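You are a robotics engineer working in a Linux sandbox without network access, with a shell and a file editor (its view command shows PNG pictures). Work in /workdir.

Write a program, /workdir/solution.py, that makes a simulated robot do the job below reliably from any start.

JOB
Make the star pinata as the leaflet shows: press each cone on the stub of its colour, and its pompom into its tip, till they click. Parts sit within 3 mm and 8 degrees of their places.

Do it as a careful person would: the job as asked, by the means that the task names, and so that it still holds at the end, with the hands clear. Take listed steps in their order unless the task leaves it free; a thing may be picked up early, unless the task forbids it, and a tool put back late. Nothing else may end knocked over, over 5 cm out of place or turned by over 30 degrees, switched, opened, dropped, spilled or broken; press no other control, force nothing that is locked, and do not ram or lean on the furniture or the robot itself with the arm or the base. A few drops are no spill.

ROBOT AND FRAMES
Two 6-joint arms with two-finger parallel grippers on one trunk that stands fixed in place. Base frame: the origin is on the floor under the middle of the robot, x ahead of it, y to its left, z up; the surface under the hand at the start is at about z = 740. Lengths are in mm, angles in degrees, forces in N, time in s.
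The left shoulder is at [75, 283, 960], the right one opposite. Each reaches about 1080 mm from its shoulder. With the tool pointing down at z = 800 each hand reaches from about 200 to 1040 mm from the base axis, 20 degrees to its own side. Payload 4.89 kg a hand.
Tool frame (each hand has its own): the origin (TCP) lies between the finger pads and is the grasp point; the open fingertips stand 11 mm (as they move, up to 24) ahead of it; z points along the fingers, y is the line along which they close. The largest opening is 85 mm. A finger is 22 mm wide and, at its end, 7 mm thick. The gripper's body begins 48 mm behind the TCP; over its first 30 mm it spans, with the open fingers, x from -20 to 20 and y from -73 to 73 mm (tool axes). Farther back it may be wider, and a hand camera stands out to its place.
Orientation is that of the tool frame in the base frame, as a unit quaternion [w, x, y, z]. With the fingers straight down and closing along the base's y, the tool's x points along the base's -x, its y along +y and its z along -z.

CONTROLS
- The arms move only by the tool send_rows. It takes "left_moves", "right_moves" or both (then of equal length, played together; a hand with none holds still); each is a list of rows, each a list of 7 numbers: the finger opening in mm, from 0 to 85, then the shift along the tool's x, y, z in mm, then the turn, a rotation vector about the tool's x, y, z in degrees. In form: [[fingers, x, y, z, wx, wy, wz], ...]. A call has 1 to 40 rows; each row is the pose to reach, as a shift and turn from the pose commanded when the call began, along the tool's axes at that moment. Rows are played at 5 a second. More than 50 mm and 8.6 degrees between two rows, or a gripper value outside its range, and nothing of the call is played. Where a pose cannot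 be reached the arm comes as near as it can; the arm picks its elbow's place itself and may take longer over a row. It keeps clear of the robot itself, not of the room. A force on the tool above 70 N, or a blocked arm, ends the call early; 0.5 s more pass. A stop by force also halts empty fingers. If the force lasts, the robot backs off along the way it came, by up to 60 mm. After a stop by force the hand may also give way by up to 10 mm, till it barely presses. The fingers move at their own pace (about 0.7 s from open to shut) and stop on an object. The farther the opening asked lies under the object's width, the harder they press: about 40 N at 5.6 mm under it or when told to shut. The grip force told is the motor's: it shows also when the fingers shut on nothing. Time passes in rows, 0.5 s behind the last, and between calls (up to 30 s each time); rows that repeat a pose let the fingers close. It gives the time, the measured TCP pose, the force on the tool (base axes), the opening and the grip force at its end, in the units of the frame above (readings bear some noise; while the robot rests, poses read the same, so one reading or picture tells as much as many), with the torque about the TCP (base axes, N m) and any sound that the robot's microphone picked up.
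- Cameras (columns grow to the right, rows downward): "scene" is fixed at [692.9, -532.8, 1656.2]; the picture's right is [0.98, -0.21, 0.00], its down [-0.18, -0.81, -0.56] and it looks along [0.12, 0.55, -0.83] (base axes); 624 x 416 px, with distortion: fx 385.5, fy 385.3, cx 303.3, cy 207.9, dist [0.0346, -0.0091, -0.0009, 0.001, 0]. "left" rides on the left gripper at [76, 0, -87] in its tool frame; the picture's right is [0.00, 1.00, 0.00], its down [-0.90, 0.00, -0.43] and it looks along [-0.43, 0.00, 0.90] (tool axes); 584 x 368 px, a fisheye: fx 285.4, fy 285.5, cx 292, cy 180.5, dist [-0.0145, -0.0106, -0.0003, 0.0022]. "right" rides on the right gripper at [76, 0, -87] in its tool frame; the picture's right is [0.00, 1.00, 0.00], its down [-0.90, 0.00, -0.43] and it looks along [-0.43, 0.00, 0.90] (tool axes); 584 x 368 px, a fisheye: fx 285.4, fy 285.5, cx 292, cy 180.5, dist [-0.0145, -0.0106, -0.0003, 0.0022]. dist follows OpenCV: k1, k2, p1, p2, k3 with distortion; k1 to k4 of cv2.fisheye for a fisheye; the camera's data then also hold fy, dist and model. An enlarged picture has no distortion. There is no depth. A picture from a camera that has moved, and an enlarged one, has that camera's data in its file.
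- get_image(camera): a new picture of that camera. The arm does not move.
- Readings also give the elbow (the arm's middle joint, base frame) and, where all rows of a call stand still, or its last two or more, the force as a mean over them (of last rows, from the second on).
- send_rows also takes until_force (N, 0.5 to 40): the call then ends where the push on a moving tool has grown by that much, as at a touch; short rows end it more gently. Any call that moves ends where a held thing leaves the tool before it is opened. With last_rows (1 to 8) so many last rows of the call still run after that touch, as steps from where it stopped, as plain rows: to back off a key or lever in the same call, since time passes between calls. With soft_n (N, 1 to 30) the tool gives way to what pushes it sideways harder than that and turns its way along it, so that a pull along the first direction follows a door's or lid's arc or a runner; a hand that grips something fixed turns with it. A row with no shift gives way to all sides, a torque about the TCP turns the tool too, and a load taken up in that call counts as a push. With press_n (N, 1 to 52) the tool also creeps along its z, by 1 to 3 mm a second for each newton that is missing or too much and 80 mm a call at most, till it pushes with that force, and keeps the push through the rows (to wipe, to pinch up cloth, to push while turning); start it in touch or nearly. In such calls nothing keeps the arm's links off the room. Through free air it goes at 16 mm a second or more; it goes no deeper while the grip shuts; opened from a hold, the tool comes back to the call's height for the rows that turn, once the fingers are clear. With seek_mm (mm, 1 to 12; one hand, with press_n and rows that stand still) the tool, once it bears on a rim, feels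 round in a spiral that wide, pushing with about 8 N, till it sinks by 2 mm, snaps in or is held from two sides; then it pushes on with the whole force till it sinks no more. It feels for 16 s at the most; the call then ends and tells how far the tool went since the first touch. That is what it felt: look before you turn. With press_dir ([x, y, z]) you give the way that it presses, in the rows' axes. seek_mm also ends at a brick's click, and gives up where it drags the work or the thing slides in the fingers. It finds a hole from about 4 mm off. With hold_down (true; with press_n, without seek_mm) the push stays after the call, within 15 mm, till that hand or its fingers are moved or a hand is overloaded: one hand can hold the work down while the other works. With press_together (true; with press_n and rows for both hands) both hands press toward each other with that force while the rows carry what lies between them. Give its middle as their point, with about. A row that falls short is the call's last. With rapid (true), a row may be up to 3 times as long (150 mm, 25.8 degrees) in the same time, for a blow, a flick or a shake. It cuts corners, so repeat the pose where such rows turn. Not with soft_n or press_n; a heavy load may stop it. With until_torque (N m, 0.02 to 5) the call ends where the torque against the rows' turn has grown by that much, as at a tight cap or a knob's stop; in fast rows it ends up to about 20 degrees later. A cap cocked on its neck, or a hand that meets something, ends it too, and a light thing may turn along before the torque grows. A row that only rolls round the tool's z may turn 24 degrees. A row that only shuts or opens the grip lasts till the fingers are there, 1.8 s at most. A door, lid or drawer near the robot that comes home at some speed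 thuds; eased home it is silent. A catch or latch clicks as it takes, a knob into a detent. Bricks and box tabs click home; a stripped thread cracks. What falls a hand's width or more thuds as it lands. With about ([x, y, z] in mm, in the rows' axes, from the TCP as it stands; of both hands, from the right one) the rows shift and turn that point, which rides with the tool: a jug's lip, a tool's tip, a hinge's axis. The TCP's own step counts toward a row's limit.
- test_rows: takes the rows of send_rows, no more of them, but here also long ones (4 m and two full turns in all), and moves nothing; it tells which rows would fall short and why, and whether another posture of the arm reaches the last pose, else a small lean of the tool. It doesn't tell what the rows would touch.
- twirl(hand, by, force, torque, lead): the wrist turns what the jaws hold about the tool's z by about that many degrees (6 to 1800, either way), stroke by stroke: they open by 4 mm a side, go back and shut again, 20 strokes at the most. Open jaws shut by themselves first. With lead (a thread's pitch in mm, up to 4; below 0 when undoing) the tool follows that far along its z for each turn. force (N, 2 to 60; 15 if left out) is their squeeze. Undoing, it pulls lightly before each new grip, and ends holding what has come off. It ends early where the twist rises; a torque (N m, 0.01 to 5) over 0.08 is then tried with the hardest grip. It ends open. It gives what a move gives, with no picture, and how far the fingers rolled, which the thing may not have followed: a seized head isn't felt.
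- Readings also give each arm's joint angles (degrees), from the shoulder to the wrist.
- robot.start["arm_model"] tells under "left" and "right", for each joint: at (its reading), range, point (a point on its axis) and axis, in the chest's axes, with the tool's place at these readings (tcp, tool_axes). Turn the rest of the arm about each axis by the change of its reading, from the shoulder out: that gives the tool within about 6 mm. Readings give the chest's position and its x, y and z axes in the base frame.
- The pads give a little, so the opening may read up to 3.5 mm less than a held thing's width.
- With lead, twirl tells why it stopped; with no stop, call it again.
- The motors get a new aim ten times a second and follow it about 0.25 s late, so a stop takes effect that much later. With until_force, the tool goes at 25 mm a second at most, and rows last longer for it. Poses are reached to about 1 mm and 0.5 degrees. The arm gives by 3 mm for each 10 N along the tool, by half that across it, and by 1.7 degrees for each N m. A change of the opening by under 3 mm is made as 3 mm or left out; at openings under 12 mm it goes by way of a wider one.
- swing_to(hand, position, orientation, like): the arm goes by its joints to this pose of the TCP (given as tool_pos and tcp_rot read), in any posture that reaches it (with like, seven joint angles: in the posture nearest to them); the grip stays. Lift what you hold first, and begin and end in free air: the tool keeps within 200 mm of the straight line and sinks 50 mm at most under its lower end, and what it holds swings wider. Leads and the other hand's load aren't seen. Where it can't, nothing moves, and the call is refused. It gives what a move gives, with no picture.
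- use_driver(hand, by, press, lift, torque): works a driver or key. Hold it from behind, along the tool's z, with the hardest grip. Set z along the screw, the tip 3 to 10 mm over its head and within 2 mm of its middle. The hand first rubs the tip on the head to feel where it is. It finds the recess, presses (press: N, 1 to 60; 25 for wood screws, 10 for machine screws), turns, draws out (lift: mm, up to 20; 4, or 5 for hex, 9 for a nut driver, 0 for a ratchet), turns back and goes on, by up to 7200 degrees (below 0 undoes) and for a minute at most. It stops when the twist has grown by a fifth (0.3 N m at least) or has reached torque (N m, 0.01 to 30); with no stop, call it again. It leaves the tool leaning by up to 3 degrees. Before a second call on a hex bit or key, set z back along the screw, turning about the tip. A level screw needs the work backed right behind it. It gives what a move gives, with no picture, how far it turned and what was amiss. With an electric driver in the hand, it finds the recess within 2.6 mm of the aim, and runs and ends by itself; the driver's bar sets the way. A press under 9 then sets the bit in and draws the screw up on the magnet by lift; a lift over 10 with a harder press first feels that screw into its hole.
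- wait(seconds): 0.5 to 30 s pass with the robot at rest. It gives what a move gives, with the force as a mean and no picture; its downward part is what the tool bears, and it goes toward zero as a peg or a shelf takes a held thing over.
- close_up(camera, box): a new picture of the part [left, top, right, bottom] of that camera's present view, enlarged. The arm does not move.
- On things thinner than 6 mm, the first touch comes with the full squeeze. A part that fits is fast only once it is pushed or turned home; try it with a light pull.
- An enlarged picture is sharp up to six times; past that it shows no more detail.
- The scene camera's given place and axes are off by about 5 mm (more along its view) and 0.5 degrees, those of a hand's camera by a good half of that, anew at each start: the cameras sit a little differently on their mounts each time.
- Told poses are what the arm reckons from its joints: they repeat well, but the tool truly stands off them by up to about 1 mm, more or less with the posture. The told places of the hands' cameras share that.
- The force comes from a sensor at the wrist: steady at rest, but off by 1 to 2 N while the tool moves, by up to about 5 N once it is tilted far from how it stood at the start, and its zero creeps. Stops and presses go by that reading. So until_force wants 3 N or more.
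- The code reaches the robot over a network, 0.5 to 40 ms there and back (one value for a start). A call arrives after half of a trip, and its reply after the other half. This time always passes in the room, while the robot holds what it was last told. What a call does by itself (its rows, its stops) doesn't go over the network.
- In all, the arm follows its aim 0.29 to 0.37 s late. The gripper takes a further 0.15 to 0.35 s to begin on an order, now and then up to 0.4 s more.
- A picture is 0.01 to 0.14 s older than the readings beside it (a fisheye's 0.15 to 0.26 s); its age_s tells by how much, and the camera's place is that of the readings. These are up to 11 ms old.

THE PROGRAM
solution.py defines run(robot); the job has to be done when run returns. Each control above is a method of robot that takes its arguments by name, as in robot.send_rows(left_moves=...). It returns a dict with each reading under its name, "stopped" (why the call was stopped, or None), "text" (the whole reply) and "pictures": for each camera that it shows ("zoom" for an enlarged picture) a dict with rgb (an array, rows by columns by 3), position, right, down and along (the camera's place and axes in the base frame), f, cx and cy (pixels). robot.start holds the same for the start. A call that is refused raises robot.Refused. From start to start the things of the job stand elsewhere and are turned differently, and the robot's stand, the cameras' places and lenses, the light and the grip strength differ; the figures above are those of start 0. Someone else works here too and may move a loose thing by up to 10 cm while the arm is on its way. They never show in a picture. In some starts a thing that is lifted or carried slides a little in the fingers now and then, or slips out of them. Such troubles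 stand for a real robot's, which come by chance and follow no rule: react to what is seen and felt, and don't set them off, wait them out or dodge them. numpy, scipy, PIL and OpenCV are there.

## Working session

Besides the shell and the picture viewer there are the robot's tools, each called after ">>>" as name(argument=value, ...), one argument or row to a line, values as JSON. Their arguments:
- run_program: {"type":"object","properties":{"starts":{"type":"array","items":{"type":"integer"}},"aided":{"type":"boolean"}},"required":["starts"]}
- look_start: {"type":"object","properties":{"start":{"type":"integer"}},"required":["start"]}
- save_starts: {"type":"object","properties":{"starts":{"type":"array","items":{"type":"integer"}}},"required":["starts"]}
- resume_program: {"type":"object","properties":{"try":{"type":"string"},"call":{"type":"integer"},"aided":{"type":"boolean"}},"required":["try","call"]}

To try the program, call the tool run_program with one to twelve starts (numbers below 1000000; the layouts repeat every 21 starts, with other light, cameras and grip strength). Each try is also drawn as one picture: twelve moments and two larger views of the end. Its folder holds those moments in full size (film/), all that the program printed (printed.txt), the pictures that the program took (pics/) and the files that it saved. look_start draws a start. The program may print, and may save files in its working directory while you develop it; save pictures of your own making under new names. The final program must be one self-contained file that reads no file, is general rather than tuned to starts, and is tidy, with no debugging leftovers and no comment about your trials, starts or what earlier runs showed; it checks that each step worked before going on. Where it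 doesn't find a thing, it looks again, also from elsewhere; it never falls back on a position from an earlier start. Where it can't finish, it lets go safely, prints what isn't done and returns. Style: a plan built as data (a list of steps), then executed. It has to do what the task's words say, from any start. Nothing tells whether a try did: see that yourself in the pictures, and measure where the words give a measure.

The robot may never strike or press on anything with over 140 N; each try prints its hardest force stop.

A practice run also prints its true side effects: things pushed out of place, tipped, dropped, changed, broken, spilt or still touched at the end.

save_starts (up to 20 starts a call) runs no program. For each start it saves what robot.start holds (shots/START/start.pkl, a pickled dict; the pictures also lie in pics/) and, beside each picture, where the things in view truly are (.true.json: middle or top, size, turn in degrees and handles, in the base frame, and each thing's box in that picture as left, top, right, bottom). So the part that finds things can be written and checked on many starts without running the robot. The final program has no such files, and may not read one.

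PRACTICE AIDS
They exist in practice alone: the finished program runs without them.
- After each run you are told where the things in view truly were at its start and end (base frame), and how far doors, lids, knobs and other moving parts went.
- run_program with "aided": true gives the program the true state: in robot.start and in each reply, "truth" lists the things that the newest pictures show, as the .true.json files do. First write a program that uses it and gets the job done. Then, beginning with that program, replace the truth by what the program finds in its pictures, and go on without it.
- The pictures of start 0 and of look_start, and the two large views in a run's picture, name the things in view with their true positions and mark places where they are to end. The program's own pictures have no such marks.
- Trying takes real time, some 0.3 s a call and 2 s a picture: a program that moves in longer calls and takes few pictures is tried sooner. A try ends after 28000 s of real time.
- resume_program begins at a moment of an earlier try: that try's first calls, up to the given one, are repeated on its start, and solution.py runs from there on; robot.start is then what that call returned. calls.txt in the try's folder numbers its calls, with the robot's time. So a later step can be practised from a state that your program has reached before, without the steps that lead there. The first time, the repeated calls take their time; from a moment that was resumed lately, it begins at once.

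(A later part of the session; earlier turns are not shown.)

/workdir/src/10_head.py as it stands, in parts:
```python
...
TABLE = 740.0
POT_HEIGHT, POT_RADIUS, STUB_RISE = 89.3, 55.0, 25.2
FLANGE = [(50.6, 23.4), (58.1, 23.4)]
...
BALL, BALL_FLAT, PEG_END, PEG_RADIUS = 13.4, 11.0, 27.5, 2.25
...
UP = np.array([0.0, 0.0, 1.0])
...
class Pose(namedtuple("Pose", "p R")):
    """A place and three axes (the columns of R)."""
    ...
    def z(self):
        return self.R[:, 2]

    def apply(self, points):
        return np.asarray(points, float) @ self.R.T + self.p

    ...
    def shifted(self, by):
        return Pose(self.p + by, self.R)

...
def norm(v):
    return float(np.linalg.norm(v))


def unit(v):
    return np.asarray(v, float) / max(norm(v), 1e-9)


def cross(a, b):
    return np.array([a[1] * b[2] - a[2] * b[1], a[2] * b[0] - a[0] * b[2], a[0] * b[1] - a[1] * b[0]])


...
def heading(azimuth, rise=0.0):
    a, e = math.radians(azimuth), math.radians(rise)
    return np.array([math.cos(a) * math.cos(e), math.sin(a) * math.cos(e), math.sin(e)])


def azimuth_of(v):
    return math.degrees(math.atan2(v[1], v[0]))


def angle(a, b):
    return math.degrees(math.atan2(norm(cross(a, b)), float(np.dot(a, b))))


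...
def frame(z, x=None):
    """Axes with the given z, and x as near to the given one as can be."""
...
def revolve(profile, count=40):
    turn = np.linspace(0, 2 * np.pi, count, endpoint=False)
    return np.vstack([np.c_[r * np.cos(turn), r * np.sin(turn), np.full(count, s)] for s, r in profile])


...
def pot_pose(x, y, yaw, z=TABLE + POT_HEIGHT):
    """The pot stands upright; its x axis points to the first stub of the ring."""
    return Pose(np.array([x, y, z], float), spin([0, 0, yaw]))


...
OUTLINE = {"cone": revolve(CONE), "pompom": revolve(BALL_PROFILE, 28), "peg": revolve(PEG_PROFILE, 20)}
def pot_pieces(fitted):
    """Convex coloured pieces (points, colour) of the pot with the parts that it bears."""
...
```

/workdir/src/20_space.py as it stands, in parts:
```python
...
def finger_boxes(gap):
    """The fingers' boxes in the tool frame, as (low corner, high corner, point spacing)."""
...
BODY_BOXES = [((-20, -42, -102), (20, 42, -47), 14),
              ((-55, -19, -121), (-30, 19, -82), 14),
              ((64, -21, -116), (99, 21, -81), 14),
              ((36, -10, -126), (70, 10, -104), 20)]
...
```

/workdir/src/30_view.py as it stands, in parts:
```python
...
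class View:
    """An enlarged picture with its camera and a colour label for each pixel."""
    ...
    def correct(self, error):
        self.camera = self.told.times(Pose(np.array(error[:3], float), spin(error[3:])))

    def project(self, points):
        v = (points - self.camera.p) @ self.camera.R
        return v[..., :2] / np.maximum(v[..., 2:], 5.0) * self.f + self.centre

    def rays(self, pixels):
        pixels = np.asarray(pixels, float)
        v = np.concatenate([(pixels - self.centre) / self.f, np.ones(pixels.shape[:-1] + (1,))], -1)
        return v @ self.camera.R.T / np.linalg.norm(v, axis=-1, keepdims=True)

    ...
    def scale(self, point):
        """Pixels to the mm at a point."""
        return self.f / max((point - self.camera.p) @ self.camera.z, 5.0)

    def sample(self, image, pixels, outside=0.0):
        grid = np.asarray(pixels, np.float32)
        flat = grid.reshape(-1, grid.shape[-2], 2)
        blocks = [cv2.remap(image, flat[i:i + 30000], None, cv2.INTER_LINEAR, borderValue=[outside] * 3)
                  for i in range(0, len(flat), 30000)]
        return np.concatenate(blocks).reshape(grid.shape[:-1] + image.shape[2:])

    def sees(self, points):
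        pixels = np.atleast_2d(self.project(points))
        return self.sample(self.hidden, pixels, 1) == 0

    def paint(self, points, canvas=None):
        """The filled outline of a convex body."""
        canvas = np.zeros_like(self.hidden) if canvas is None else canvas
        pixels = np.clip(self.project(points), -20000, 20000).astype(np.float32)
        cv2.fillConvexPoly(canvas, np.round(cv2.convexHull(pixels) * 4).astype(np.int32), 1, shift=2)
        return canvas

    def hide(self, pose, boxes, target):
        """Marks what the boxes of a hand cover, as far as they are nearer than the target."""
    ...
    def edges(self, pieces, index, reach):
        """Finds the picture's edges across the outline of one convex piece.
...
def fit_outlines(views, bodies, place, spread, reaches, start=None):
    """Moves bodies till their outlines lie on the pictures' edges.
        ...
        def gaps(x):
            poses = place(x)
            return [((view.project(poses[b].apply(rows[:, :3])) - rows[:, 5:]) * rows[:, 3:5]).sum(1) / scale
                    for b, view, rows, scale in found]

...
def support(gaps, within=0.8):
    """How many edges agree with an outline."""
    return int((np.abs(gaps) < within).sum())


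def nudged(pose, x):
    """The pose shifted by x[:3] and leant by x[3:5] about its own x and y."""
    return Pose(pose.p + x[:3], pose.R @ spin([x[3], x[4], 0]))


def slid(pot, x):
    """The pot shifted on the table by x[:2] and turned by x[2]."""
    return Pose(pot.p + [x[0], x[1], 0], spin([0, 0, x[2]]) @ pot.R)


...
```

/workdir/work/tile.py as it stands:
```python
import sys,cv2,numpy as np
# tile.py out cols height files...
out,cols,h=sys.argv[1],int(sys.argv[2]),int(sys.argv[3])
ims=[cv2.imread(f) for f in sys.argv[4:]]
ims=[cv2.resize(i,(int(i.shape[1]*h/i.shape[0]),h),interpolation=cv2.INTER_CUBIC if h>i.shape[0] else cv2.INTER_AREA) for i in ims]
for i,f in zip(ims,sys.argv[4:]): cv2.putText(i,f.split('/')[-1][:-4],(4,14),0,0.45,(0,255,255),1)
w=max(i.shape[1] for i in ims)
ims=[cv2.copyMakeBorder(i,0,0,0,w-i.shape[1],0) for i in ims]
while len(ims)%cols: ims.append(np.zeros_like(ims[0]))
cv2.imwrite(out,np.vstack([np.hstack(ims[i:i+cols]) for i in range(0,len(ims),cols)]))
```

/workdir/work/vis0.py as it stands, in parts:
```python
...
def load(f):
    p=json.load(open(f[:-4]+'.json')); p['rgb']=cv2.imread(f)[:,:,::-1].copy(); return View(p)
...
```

View /workdir/start0/pics/000_scene.png

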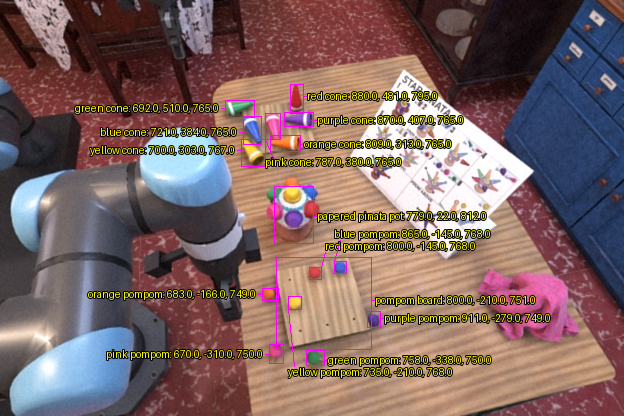

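```bash
cd /workdir; cat > work/dump.py <<'E'
import pickle,sys,cv2,numpy as np
D=pickle.load(open('runs/011_start0/data.pkl','rb'))
import os; os.makedirs('work/d',exist_ok=True)
def sv(n,s):
    cv2.imwrite(f'work/d/{n}.png',s['pic']['rgb'][...,::-1]); print(n,s['pic']['rgb'].shape,round(s['pic']['f']),s['side'])
for i,s in enumerate(D['survey']): sv(f'survey{i}',s)
for i,s in enumerate(D['calib']): sv(f'calib{i}',s)
for k in ('cone','pompom'):
    for c,l in D[k].items():
        for i,s in enumerate(l): sv(f'{k}_{c}{i}',s)
E
python work/dump.py; python work/tile.py work/t.png 2 600 work/d/survey*.png
```

```text
survey0 (584, 584, 3) 305 left
survey1 (584, 584, 3) 305 left
survey2 (584, 584, 3) 305 right
survey3 (584, 584, 3) 305 right
calib0 (584, 584, 3) 1122 left
calib1 (584, 584, 3) 729 left
calib2 (584, 584, 3) 839 left
calib3 (584, 584, 3) 657 left
calib4 (584, 584, 3) 1122 right
calib5 (584, 584, 3) 730 right
calib6 (584, 584, 3) 839 right
calib7 (584, 584, 3) 654 right
cone_orange0 (584, 584, 3) 828 left
cone_orange1 (584, 584, 3) 834 left
cone_red0 (584, 584, 3) 834 left
cone_red1 (584, 584, 3) 840 left
cone_yellow0 (584, 584, 3) 839 left
cone_yellow1 (584, 584, 3) 834 left
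pompom_orange0 (584, 584, 3) 1460 right
pompom_orange1 (584, 584, 3) 1474 right
pompom_blue0 (584, 584, 3) 1463 right
pompom_blue1 (584, 584, 3) 1463 right
pompom_red0 (584, 584, 3) 1460 right
pompom_purple0 (584, 584, 3) 1463 right
pompom_purple1 (584, 584, 3) 1460 right
pompom_pink0 (584, 584, 3) 1470 right
pompom_pink1 (584, 584, 3) 1463 right
pompom_green0 (584, 584, 3) 1463 right
pompom_green1 (584, 584, 3) 1460 right
pompom_yellow0 (584, 584, 3) 1463 right
pompom_yellow1 (584, 584, 3) 1460 right
```

View /workdir/work/t.png

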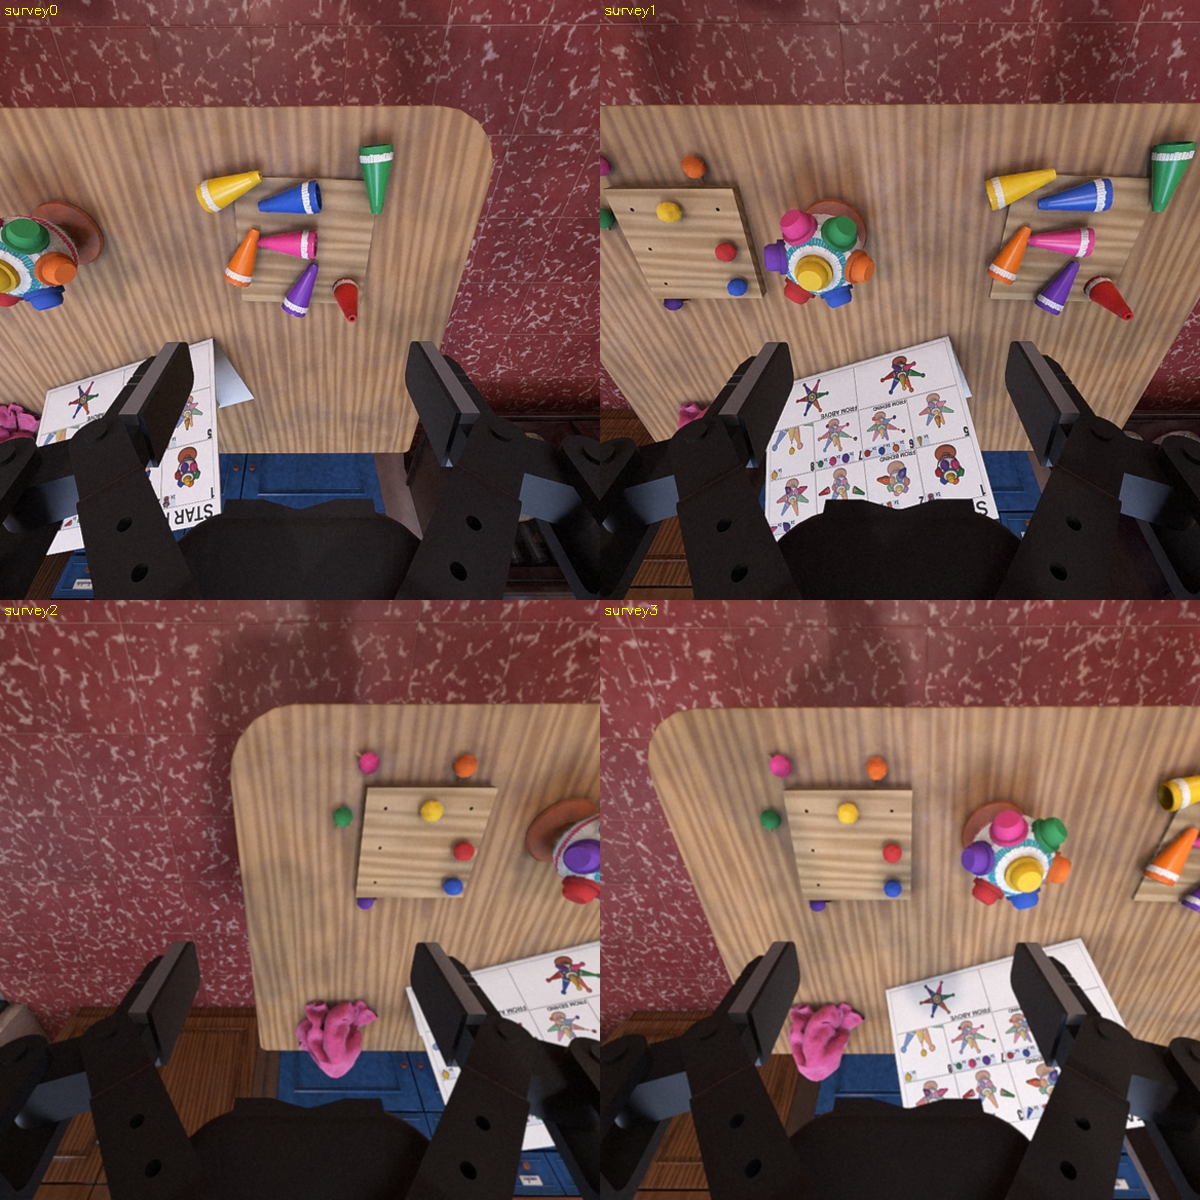

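```bash
cd /workdir; python work/tile.py work/t.png 5 300 work/d/pompom*.png work/d/cone*.png; python work/tile.py work/t2.png 4 330 work/d/calib*.png
```

```text
(no output)
```

View /workdir/work/t.png

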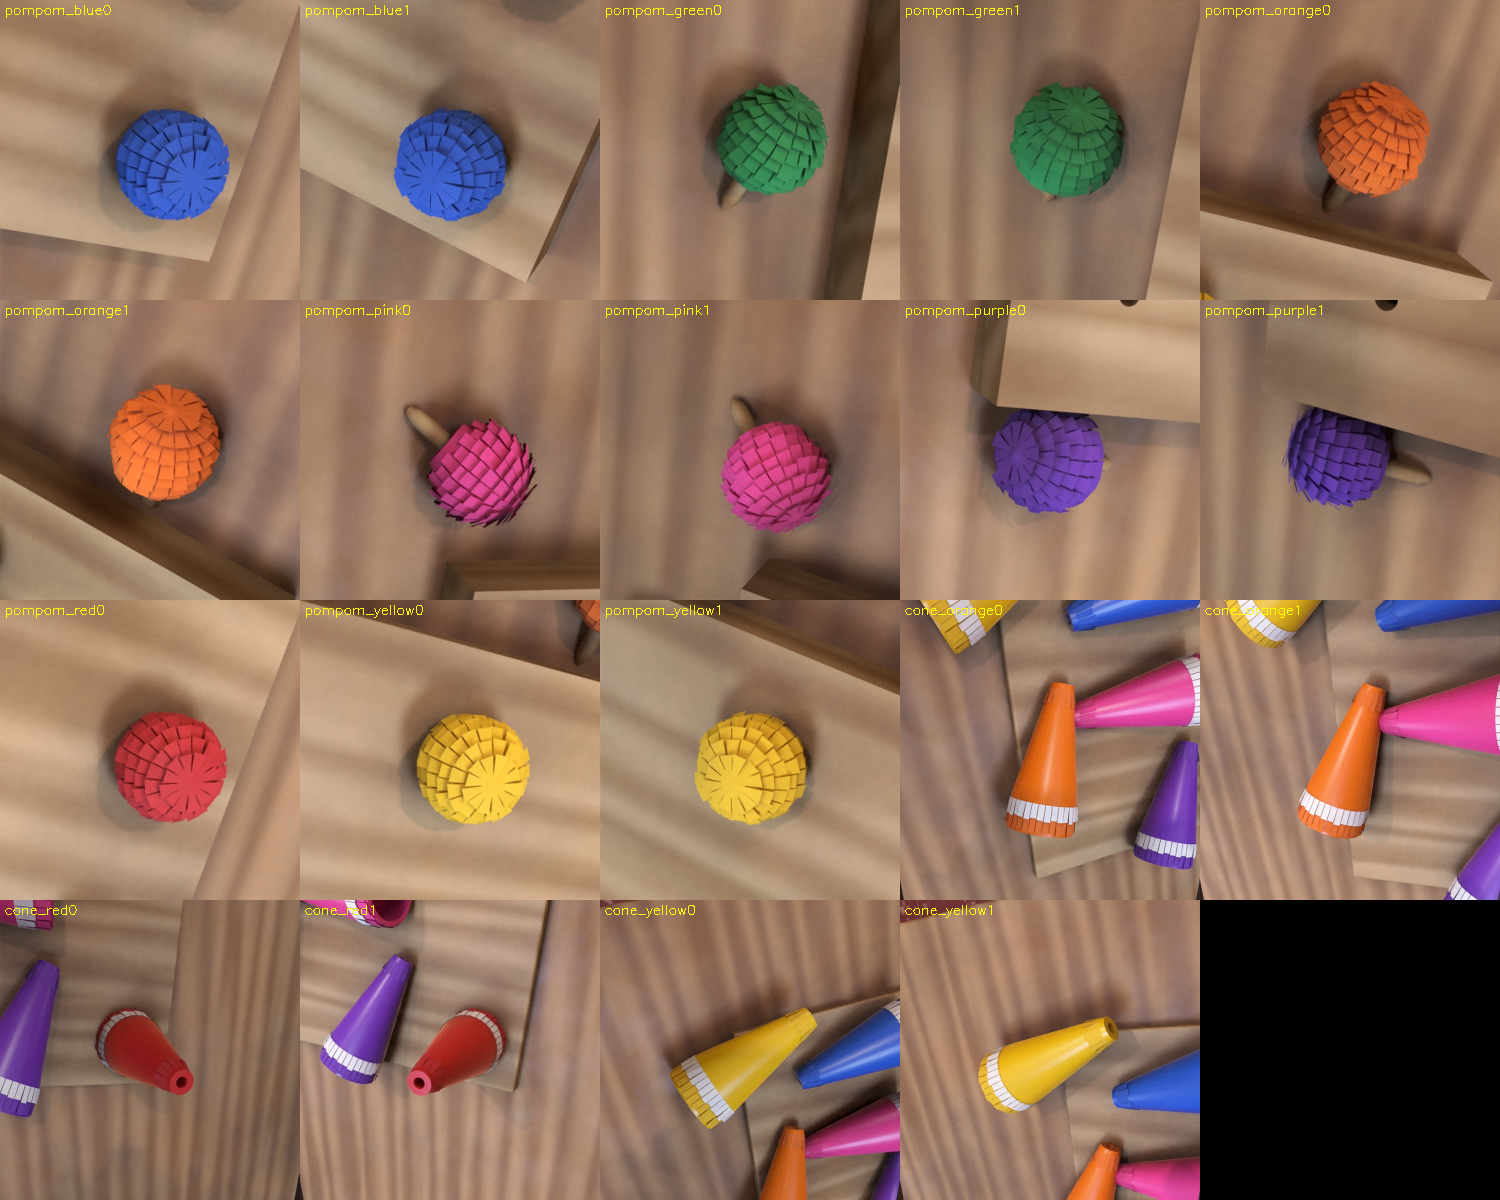

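View /workdir/work/t2.png

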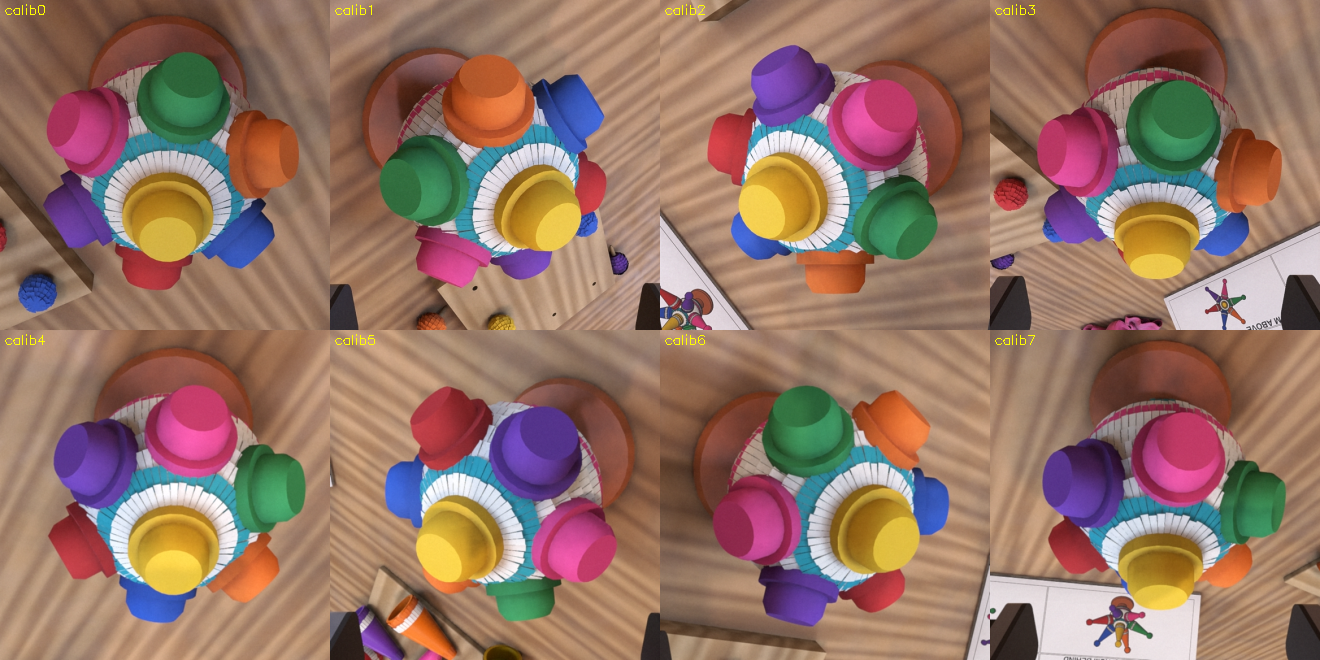

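```bash
cd /workdir; cat > work/lib.py <<'E'
import pickle,sys,time,glob
_src=''.join(open(f).read() for f in sorted(glob.glob('/workdir/src/*.py')))
exec(compile(_src,'solution','exec'))
D=pickle.load(open('/workdir/runs/011_start0/data.pkl','rb'))
ERR={'left':np.zeros(6),'right':np.zeros(6)}
def mk(s):
    v=View(s['pic'],s['side'],ERR[s['side']])
    for side,(pose,gap) in s['poses'].items():
        v.hide(Pose(*pose),finger_boxes(gap)+BODY_BOXES[:1 if side==s['side'] else 4],s['target'])
    return v
def draw(v,bodies,col=(255,255,255)):
    im=(v.rgb[...,::-1]*255).astype(np.uint8).copy()
    im[v.hidden>0]//=2
    for pts in bodies:
        h=cv2.convexHull(np.clip(v.project(pts),-1e4,1e4).astype(np.float32))
        cv2.polylines(im,[np.round(h*8).astype(np.int32)],True,col,1,cv2.LINE_AA,3)
    return im
def sheet(ims,cols,name='/workdir/work/t.png',size=None):
    if size: ims=[cv2.resize(i,(size,size),interpolation=cv2.INTER_AREA) for i in ims]
    ims=list(ims)
    while len(ims)%cols: ims.append(np.zeros_like(ims[0]))
    cv2.imwrite(name,np.vstack([np.hstack(ims[i:i+cols]) for i in range(0,len(ims),cols)]))
np.set_printoptions(precision=2,suppress=True,linewidth=170)
E
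cat > work/t1.py <<'E'
exec(open('/workdir/work/lib.py').read())
T=D['truth']; print(T['papered pinata pot'])
views=[mk(s) for s in D['calib']]
p0=pot_pose(781,20,-39+120+2)
def place(x):
    for v in views: v.correct(x[4:10] if v.side=='left' else x[10:16])
    return [slid(p0,x).shifted(x[3]*UP)]
t=time.time()
fit=fit_outlines(views,[pot_pieces([])],place,[10,10,10,1]+[4,4,4,.4,.4,.4]*2,(8,4,2,1,1))
print(time.time()-t,fit.x,len(fit.gaps[0]),support(fit.gaps[0]),np.median(np.abs(fit.gaps[0])),np.median(fit.gaps[0]))
P=place(fit.x)[0]; print(P.p,azimuth_of(P.R[:,0]))
pickle.dump(fit.x,open('work/cal0.pkl','wb'))
sheet([draw(v,[P.apply(p) for p,_ in pot_pieces([])]) for v in views],4,size=400)
E
python work/t1.py
```

```text
{'name': 'papered pinata pot', 'centre': [779.0, 22.0, 812.0], 'size': [110.0, 110.0, 145.0], 'yaw': -39.0, 'tilt': 0, 'foot_top_z': [740.0, 885.0]}
0.8293120861053467 [-2.28  2.66 -1.55  1.63  0.71  0.73 -4.16  0.01 -0.07  0.33 -0.63 -1.22 -3.28 -0.16 -0.43 -0.1 ] 7432 7381 0.11218722484785568 -0.013672319522238862
[778.72  22.66 830.93] 81.45357937125787
```

View /workdir/work/t.png

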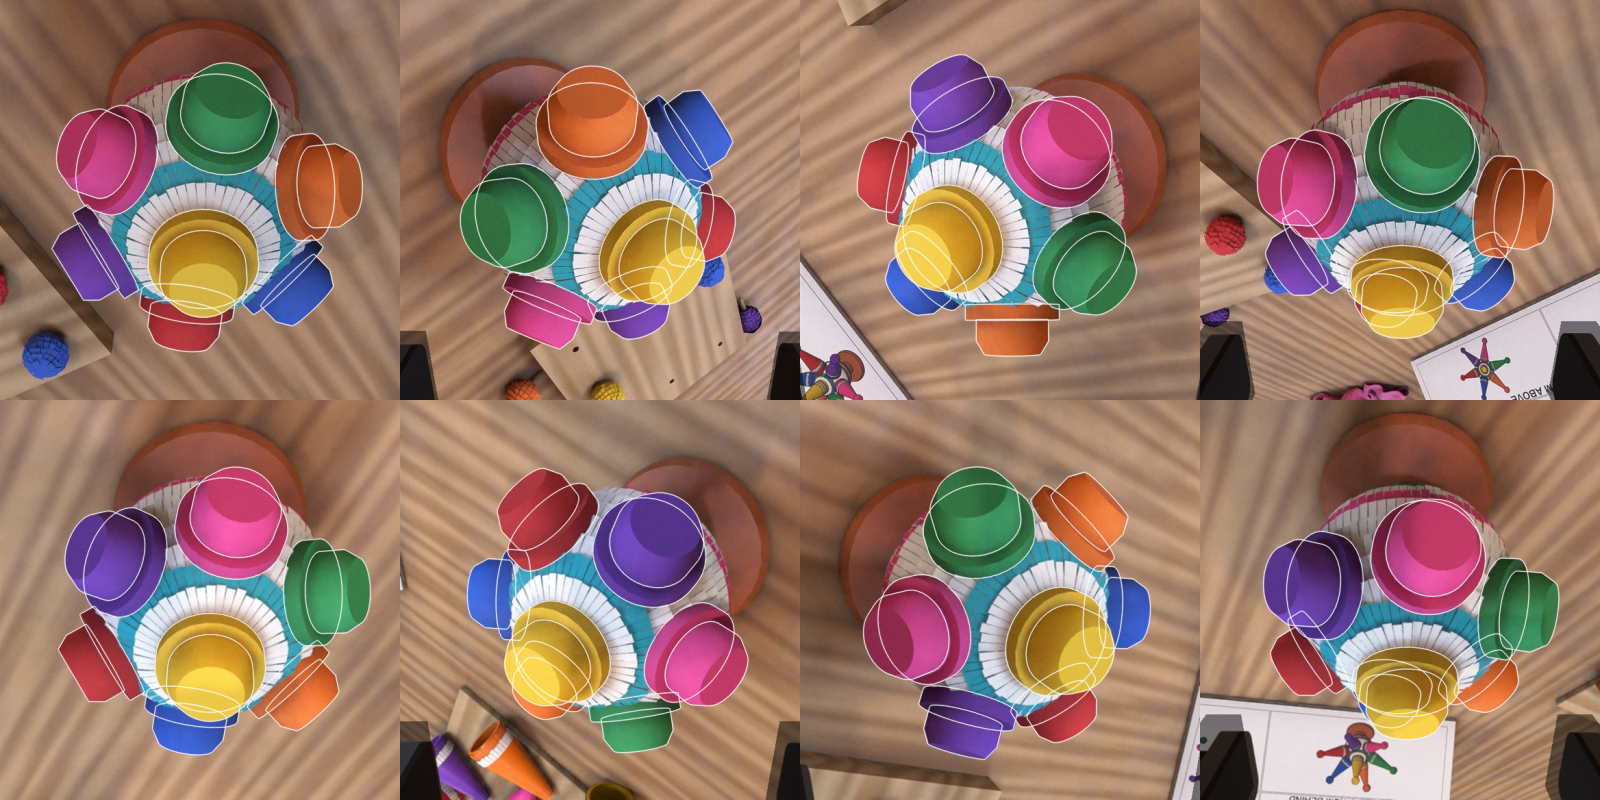

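```bash
cd /workdir; sed -i 's/POT_HEIGHT, POT_RADIUS, STUB_RISE = 89.3/POT_HEIGHT, POT_RADIUS, STUB_RISE = 90.0/' src/10_head.py
cat > work/t2.py <<'E'
exec(open('/workdir/work/lib.py').read())
x=pickle.load(open('work/cal0.pkl','rb')); ERR['left']=x[4:10]; ERR['right']=x[10:16]
T=D['truth']
def sphere(n):
    k=np.arange(n)+.5; z=1-2*k/n; r=np.sqrt(1-z*z); a=k*2.39996323
    return np.c_[r*np.cos(a),r*np.sin(a),z]
SP=sphere(6000)
def fringe(view,centre,colour):
    """normals, tangents, weights"""
    grey=np.log(view.rgb.max(2)+0.03)
    sc=view.scale(centre)
    g=cv2.GaussianBlur(grey,(0,0),max(0.6,0.10*sc))
    gx,gy=cv2.Scharr(g,-1,1,0),cv2.Scharr(g,-1,0,1)
    J=cv2.GaussianBlur(np.dstack([gx*gx-gy*gy,2*gx*gy,gx*gx+gy*gy]),(0,0),0.3*sc)
    toward=unit(view.camera.p-centre)
    n=SP[SP@toward>0.42]
    pts=centre+n*(BALL-0.4)
    px=view.project(pts)
    ok=(view.sample(cv2.erode(view.mask[colour],np.ones((5,5))),px)>0)&view.sees(pts)
    n,pts,px=n[ok],pts[ok],px[ok]
    j=view.sample(J,px)
    th=0.5*np.arctan2(j[:,1],j[:,0])
    d=np.c_[-np.sin(th),np.cos(th)]
    plane=np.cross(view.rays(px),view.rays(px+d))
    t=np.cross(plane,n); t/=np.linalg.norm(t,axis=1,keepdims=True)
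    coh=np.hypot(j[:,0],j[:,1])/(j[:,2]+1e-9)
    w=coh**2*np.minimum(np.sqrt(j[:,2]/np.median(j[:,2])),2)
    return n,t,w
def vote(axes,n,t,w):
    u=axes@t.T; v=axes@np.cross(n,t).T
    c2=(u*u-v*v)/(u*u+v*v+1e-3)
    return (2*c2*c2-1)@w/w.sum()
ims=[]
for col,shots in D['pompom'].items():
    t=T[col+' pompom']; vs=[mk(s) for s in shots]
    c=np.array(t['centre'],float)+[0,0,7 if t['tilt']==0 else 3.5]
    ball=[(sphere(400)*BALL,col)]
    f=fit_outlines(vs,[ball],lambda x:[Pose(c+x,np.eye(3))],[8,8,8],(8,4,2,1))
    c=c+f.x
    AX=sphere(3000); AX=AX[AX[:,2]>0]
    out=[]
    for sub in [vs[:1],vs[1:],vs]:
        if not sub: continue
        n,tt,w=[np.concatenate(a) for a in zip(*[fringe(v,c,col) for v in sub])]
        s=vote(AX,n,tt,w); a=AX[np.argmax(s)]
        second=s[np.abs(AX@a)<0.85].max()
        from scipy.optimize import minimize
        F=frame(a); r=minimize(lambda x:-vote(unit(F@[x[0],x[1],1])[None],n,tt,w)[0],[0.01,0.01],method='Nelder-Mead'); a=unit(F@[*r.x,1])
        out.append('az %.1f tilt %.1f s %.2f/%.2f'%(azimuth_of(a),angle(a,UP),-r.fun,second))
    print(col,t['centre'],t['tilt'],t['yaw'],c,len(f.gaps[0]),'gap med %.2f sd %.2f'%(np.median(f.gaps[0]),f.gaps[0].std()),out)
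    P=Pose(c,frame(a))
    ims+=[draw(v,[P.apply(OUTLINE['pompom']),P.apply(OUTLINE['peg'])])[110:490,130:510] for v in vs]
sheet(ims,5,size=320)
E
python work/t2.py
```

```text
orange [683.0, -166.0, 749.0] 66 69.0 [ 676.98 -165.66  756.41] 130 gap med -0.17 sd 0.52 ['az -174.2 tilt 67.6 s 0.58/0.30', 'az -179.6 tilt 71.7 s 0.62/0.23', 'az -177.9 tilt 70.5 s 0.59/0.22']
blue [865.0, -145.0, 768.0] 0 -90.0 [ 862.25 -145.57  781.75] 145 gap med -0.07 sd 0.52 ['az -83.9 tilt 10.1 s 0.82/0.23', 'az 120.7 tilt 12.0 s 0.79/0.19', 'az 158.5 tilt 2.3 s 0.50/0.20']
red [800.0, -145.0, 768.0] 0 -90.0 [ 795.54 -155.56  797.46] 150 gap med -0.02 sd 0.26 ['az -107.3 tilt 5.4 s 0.83/0.24', 'az -107.3 tilt 5.4 s 0.83/0.24']
purple [911.0, -279.0, 749.0] 66 60.0 [ 909.3  -283.2   755.96] 214 gap med -0.25 sd 0.51 ['az -99.7 tilt 69.9 s 0.65/0.19', 'az -104.8 tilt 57.6 s 0.58/0.32', 'az -100.3 tilt 66.8 s 0.57/0.23']
pink [670.0, -310.0, 750.0] 66 -125.0 [ 671.86 -304.87  755.91] 197 gap med -0.27 sd 0.49 ['az 147.4 tilt 83.9 s 0.52/0.49', 'az 60.8 tilt 65.2 s 0.56/0.30', 'az 58.7 tilt 64.8 s 0.51/0.33']
green [758.0, -338.0, 750.0] 66 -19.0 [ 750.71 -336.15  757.22] 144 gap med -0.17 sd 0.52 ['az 170.5 tilt 63.0 s 0.58/0.33', 'az 155.0 tilt 67.3 s 0.66/0.20', 'az 161.5 tilt 66.3 s 0.51/0.22']
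yellow [735.0, -210.0, 768.0] 0 -90.0 [ 733.02 -210.11  781.85] 161 gap med -0.20 sd 0.56 ['az -89.6 tilt 10.4 s 0.83/0.27', 'az 116.2 tilt 11.7 s 0.82/0.22', 'az 142.1 tilt 3.2 s 0.52/0.24']
```

View /workdir/work/t.png

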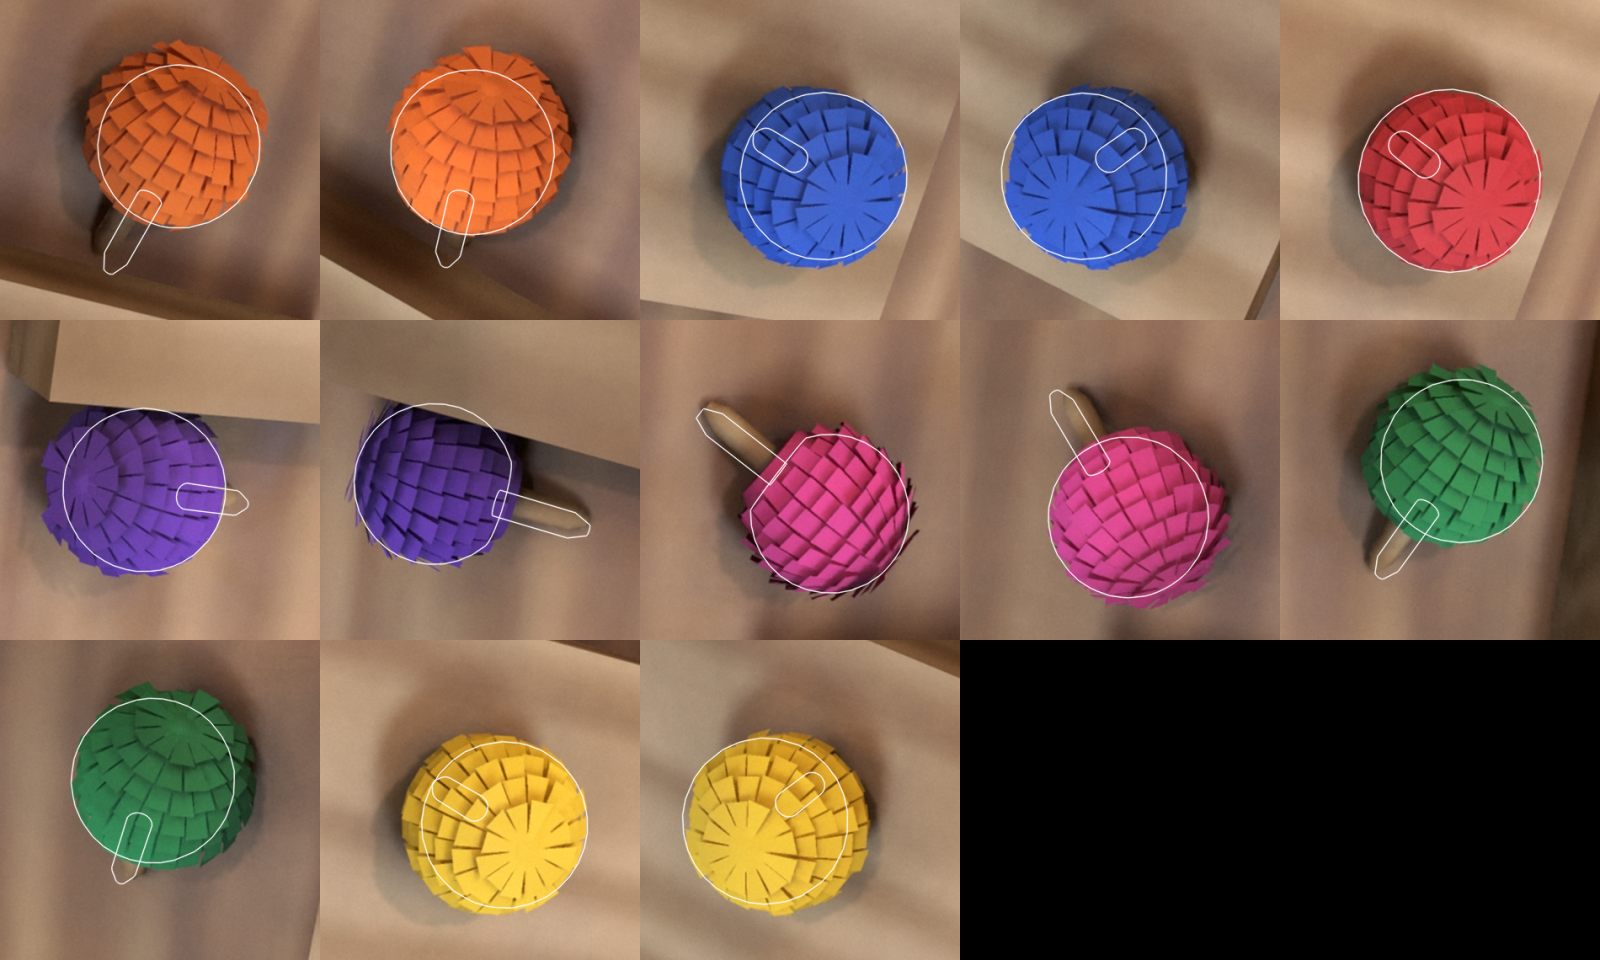

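```bash
cd /workdir; cat > work/t3.py <<'E'
exec(open('/workdir/work/lib.py').read())
x=pickle.load(open('work/cal0.pkl','rb')); ERR['left']=x[4:10]; ERR['right']=x[10:16]
T=D['truth']
def sphere(n):
    k=np.arange(n)+.5; z=1-2*k/n; r=np.sqrt(1-z*z); a=k*2.39996323
    return np.c_[r*np.cos(a),r*np.sin(a),z]
for col,shots in D['pompom'].items():
    t=T[col+' pompom']; vs=[mk(s) for s in shots]
    c=np.array(t['centre'],float)+[0,0,7 if t['tilt']==0 else 3.5]
    print(col,c)
    for R in (14.2,14.5,14.8,15.1):
        ball=[(sphere(1000)*R,col)]
        f=fit_outlines(vs,[ball],lambda x:[Pose(c+x,np.eye(3))],[8,8,8],(8,4,3,3))
        g=f.gaps[0]
        print('   ',R,c+f.x,len(g),'med %.2f sd %.2f'%(np.median(g),g.std()))
E
python work/t3.py; python - <<'E'
import cv2,numpy as np
a=[cv2.imread(f'/workdir/work/d/{n}.png') for n in ('pompom_pink0','pompom_purple1','pompom_green0')]
cv2.imwrite('/workdir/work/t.png',np.hstack([cv2.resize(i[130:480,130:480],None,fx=1.6,fy=1.6,interpolation=cv2.INTER_CUBIC) for i in a]))
E
```

```text
orange [ 683.  -166.   752.5]
    14.2 [ 675.33 -165.99  754.83] 296 med -0.98 sd 0.55
    14.5 [ 675.74 -165.85  754.16] 297 med -0.61 sd 0.43
    14.8 [ 675.84 -165.82  753.86] 296 med -0.33 sd 0.41
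    15.1 [ 675.92 -165.81  753.8 ] 297 med -0.02 sd 0.40
blue [ 865. -145.  775.]
    14.2 [ 863.31 -144.79  778.39] 300 med -0.79 sd 0.56
    14.5 [ 863.57 -144.79  777.54] 299 med -0.51 sd 0.38
    14.8 [ 863.73 -144.82  777.  ] 298 med -0.25 sd 0.33
    15.1 [ 863.77 -144.82  776.83] 297 med 0.03 sd 0.32
red [ 800. -145.  775.]
    14.2 [ 797.58 -150.12  787.16] 149 med -0.06 sd 0.27
    14.5 [ 798.23 -148.35  783.8 ] 149 med -0.04 sd 0.27
    14.8 [ 798.88 -146.58  780.43] 149 med -0.03 sd 0.28
    15.1 [ 799.53 -144.81  777.06] 150 med -0.01 sd 0.28
purple [ 911.  -279.   752.5]
    14.2 [ 910.08 -283.81  753.57] 290 med -0.08 sd 0.96
    14.5 [ 909.98 -283.85  753.24] 285 med 0.15 sd 0.88
    14.8 [ 909.83 -283.81  752.85] 279 med 0.35 sd 0.85
    15.1 [ 909.76 -283.59  752.26] 272 med 0.37 sd 0.88
pink [ 670.  -310.   753.5]
    14.2 [ 672.39 -304.19  753.87] 300 med -0.23 sd 0.68
    14.5 [ 672.54 -304.06  753.44] 298 med -0.03 sd 0.64
    14.8 [ 672.71 -304.03  752.95] 298 med 0.23 sd 0.66
    15.1 [ 672.97 -304.1   752.24] 298 med 0.41 sd 0.75
green [ 758.  -338.   753.5]
    14.2 [ 750.99 -335.97  754.57] 297 med -0.65 sd 0.67
    14.5 [ 751.17 -335.82  753.84] 300 med -0.46 sd 0.55
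    14.8 [ 751.29 -335.72  753.3 ] 299 med -0.28 sd 0.50
    15.1 [ 751.36 -335.68  752.94] 298 med -0.05 sd 0.49
yellow [ 735. -210.  775.]
    14.2 [ 734.   -209.42  778.64] 299 med -0.73 sd 0.58
    14.5 [ 734.28 -209.38  777.77] 298 med -0.52 sd 0.42
    14.8 [ 734.45 -209.44  777.25] 300 med -0.28 sd 0.37
    15.1 [ 734.52 -209.47  776.98] 300 med 0.05 sd 0.36
```

View /workdir/work/t.png

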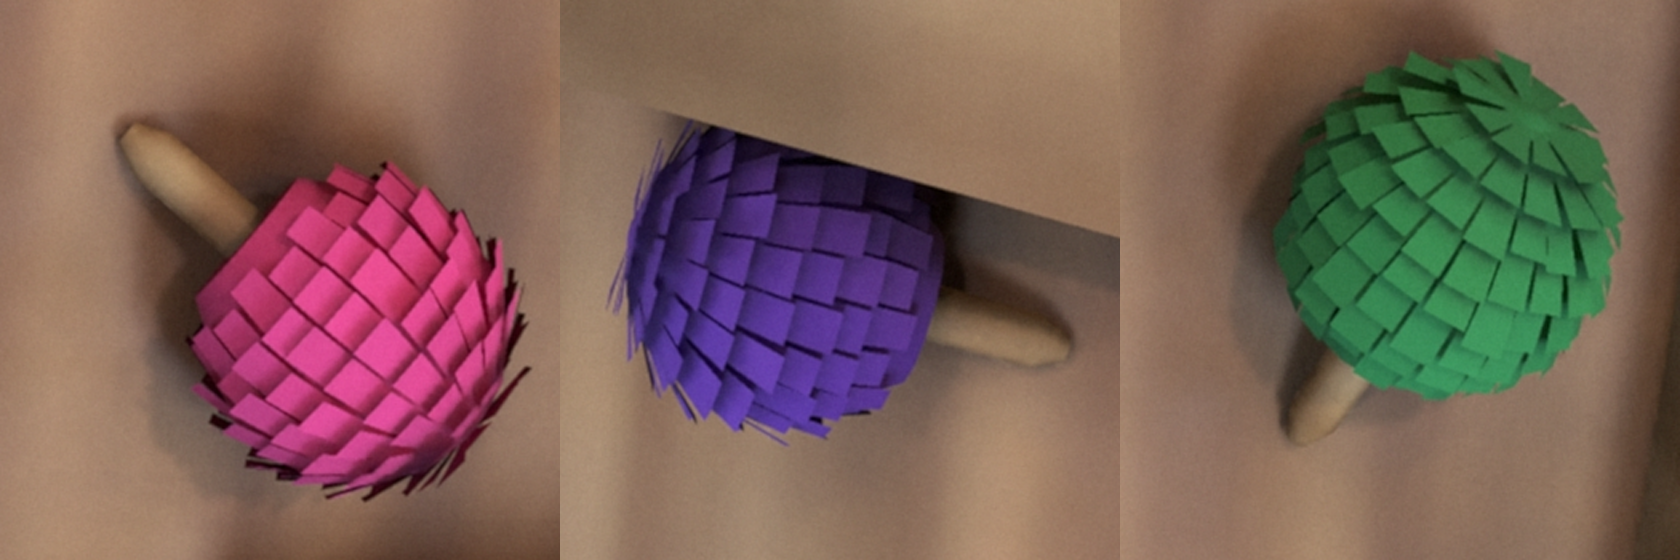

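```bash
cd /workdir; cat > work/t4.py <<'E'
exec(open('/workdir/work/lib.py').read())
exec(open('/workdir/work/t2.py').read().split('ims=[]')[0].replace('BALL-0.4','14.3'))
print(T['blue pompom'],T['pink pompom'])
LAT=np.radians([-53,-40,-25,-10,10,30,50,70,85])
def shape(q):
    prof=[(r*math.sin(a),r*math.cos(a)) for a,r in zip(np.linspace(LAT[0],LAT[-1],20),np.interp(np.linspace(LAT[0],LAT[-1],20),LAT,q[:9]))]
    end,rad,taper,tip=q[9:13]
    return [revolve(prof,36),revolve([(-end,tip),(taper-end,rad),(-11,rad)],24)]
q=np.array([13.6,14.2,14.6,15,15.1,15.1,15,14.5,14,28,2.5,4,1.2]); q0=q.copy()
init={'orange':([675.9,-165.8,753.8],-179,66),'blue':([863.8,-144.8,776.8],0,0),'purple':([909.8,-283.6,753],-100,66),'pink':([672.7,-304,753],58,66),'green':([751.3,-335.7,753],161,66),'yellow':([734.5,-209.5,777],0,0)}
P={c:Pose(np.array(p),frame(heading(az,90-t))) for c,(p,az,t) in init.items()}
V={c:[mk(s) for s in D['pompom'][c]] for c in P}
for it,reach in enumerate((3,2,2,1.5,1.5,1.5)):
    obs=[]; FR={}
    for k,c in enumerate(P):
        S=shape(q); pieces=[(P[c].apply(S[0]),c),(P[c].apply(S[1]),None)]
        FR[c]=[np.concatenate(a) for a in zip(*[fringe(v,P[c].p,c) for v in V[c]])]
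        for j,v in enumerate(V[c]):
            if c=='purple':
                bd=Pose(np.array([800,-210,751.]),np.eye(3)).apply(list(itertools.product((-97,97),(-97,97),(-11,12)))); v.paint(bd,v.hidden)
            for i in (0,1) if init[c][2] else (0,):
                h=v.edges(pieces,i,reach)
                if h: obs.append((k,c,v,i,h))
    def res(x):
        S=shape(x[:13]); out=[(x[:13]-q0)/2]
        PP={c:nudged(P[c],x[13+5*k:18+5*k]) for k,c in enumerate(P)}
        for k,c,v,i,(a,b,sh,n,e) in obs:
            pts=S[i][a]+(S[i][b]-S[i][a])*sh[:,None]
            g=((v.project(PP[c].apply(pts))-e)*n).sum(1)/v.scale(PP[c].p)/(0.6 if i==0 else 0.25)
            out.append(np.sign(g)*np.sqrt(np.log1p(g*g)))
        for c in P:
            out.append([angle(PP[c].z,UP)-init[c][2]] if init[c][2] else PP[c].z[:2]*200)
        return np.concatenate(out)
    r=least_squares(res,np.r_[q,np.zeros(5*len(P))],max_nfev=15); q=r.x[:13]
    P={c:nudged(P[c],r.x[13+5*k:18+5*k]) for k,c in enumerate(P)}
    print(q)
ims=[]
from scipy.optimize import minimize
for c in P:
    o=[]
    for sub in (V[c][:1],V[c][1:],V[c]):
        n,tt,w=[np.concatenate(a) for a in zip(*[fringe(v,P[c].p,c) for v in sub])]
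        F=P[c].R; r=minimize(lambda x:-vote(unit(F@[x[0],x[1],1])[None],n,tt,w)[0],[0.01,0.01],method='Nelder-Mead'); o.append('%s %.2f'%(np.degrees(r.x),-r.fun))
    print(c,P[c].p,'az %.1f tilt %.1f'%(azimuth_of(P[c].z),angle(P[c].z,UP)),o)
    ims+=[draw(v,[P[c].apply(s) for s in shape(q)])[110:490,130:510] for v in V[c]]
sheet(ims,4,size=380)
E
python work/t4.py
```

```text
{'name': 'blue pompom', 'centre': [865.0, -145.0, 768.0], 'size': [27.0, 27.0, 41.0], 'yaw': -90.0, 'tilt': 0, 'foot_top_z': [748.0, 789.0]} {'name': 'pink pompom', 'centre': [670.0, -310.0, 750.0], 'size': [27.0, 27.0, 41.0], 'yaw': -125.0, 'tilt': 66, 'foot_top_z': [729.0, 770.0]}
[15.   14.81 15.25 14.88 15.07 15.28 15.5  14.97 13.69 26.71  2.4   3.32  1.32]
[14.23 14.41 14.98 14.62 15.18 15.38 15.99 15.61 13.34 26.28  2.39  3.96  1.26]
[14.21 14.12 14.97 14.47 15.21 15.36 16.03 15.72 13.32 26.2   2.4   4.02  1.35]
[14.07 13.91 14.94 14.36 15.24 15.42 16.12 15.89 13.33 26.06  2.39  4.24  1.4 ]
[13.99 13.68 14.9  14.29 15.26 15.46 16.18 16.02 13.5  25.93  2.38  4.1   1.35]
[13.92 13.25 14.88 14.16 15.29 15.5  16.23 16.1  13.35 25.89  2.38  4.21  1.32]
orange [ 677.2  -165.83  753.14] az -179.5 tilt 66.1 ['[-4.75 -6.77] 0.61', '[ 0.97 -4.01] 0.70', '[-0.92 -4.69] 0.64']
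blue [ 863.76 -144.84  775.82] az 64.0 tilt 0.0 ['[-2.86  0.92] 0.81', '[2.34 3.36] 0.81', '[-0.41  2.01] 0.78']
purple [ 909.7  -282.69  752.11] az -99.7 tilt 65.8 ['[-0.52  4.48] 0.74', '[-2.31  6.71] 0.67', '[-1.04  4.74] 0.70']
pink [ 671.87 -305.01  752.5 ] az 54.5 tilt 67.1 ['[12.94 -1.15] 0.55', '[10.29 -6.22] 0.56', '[ 8.77 -3.41] 0.55']
green [ 752.54 -336.08  752.21] az 161.3 tilt 65.8 ['[-2.41 -2.29] 0.58', '[ 0.53 -4.81] 0.75', '[-0.74 -3.87] 0.65']
yellow [ 734.49 -209.49  776.01] az 93.9 tilt 0.0 ['[-3.06  1.51] 0.83', '[2.82 2.31] 0.83', '[-0.17  1.75] 0.80']
```

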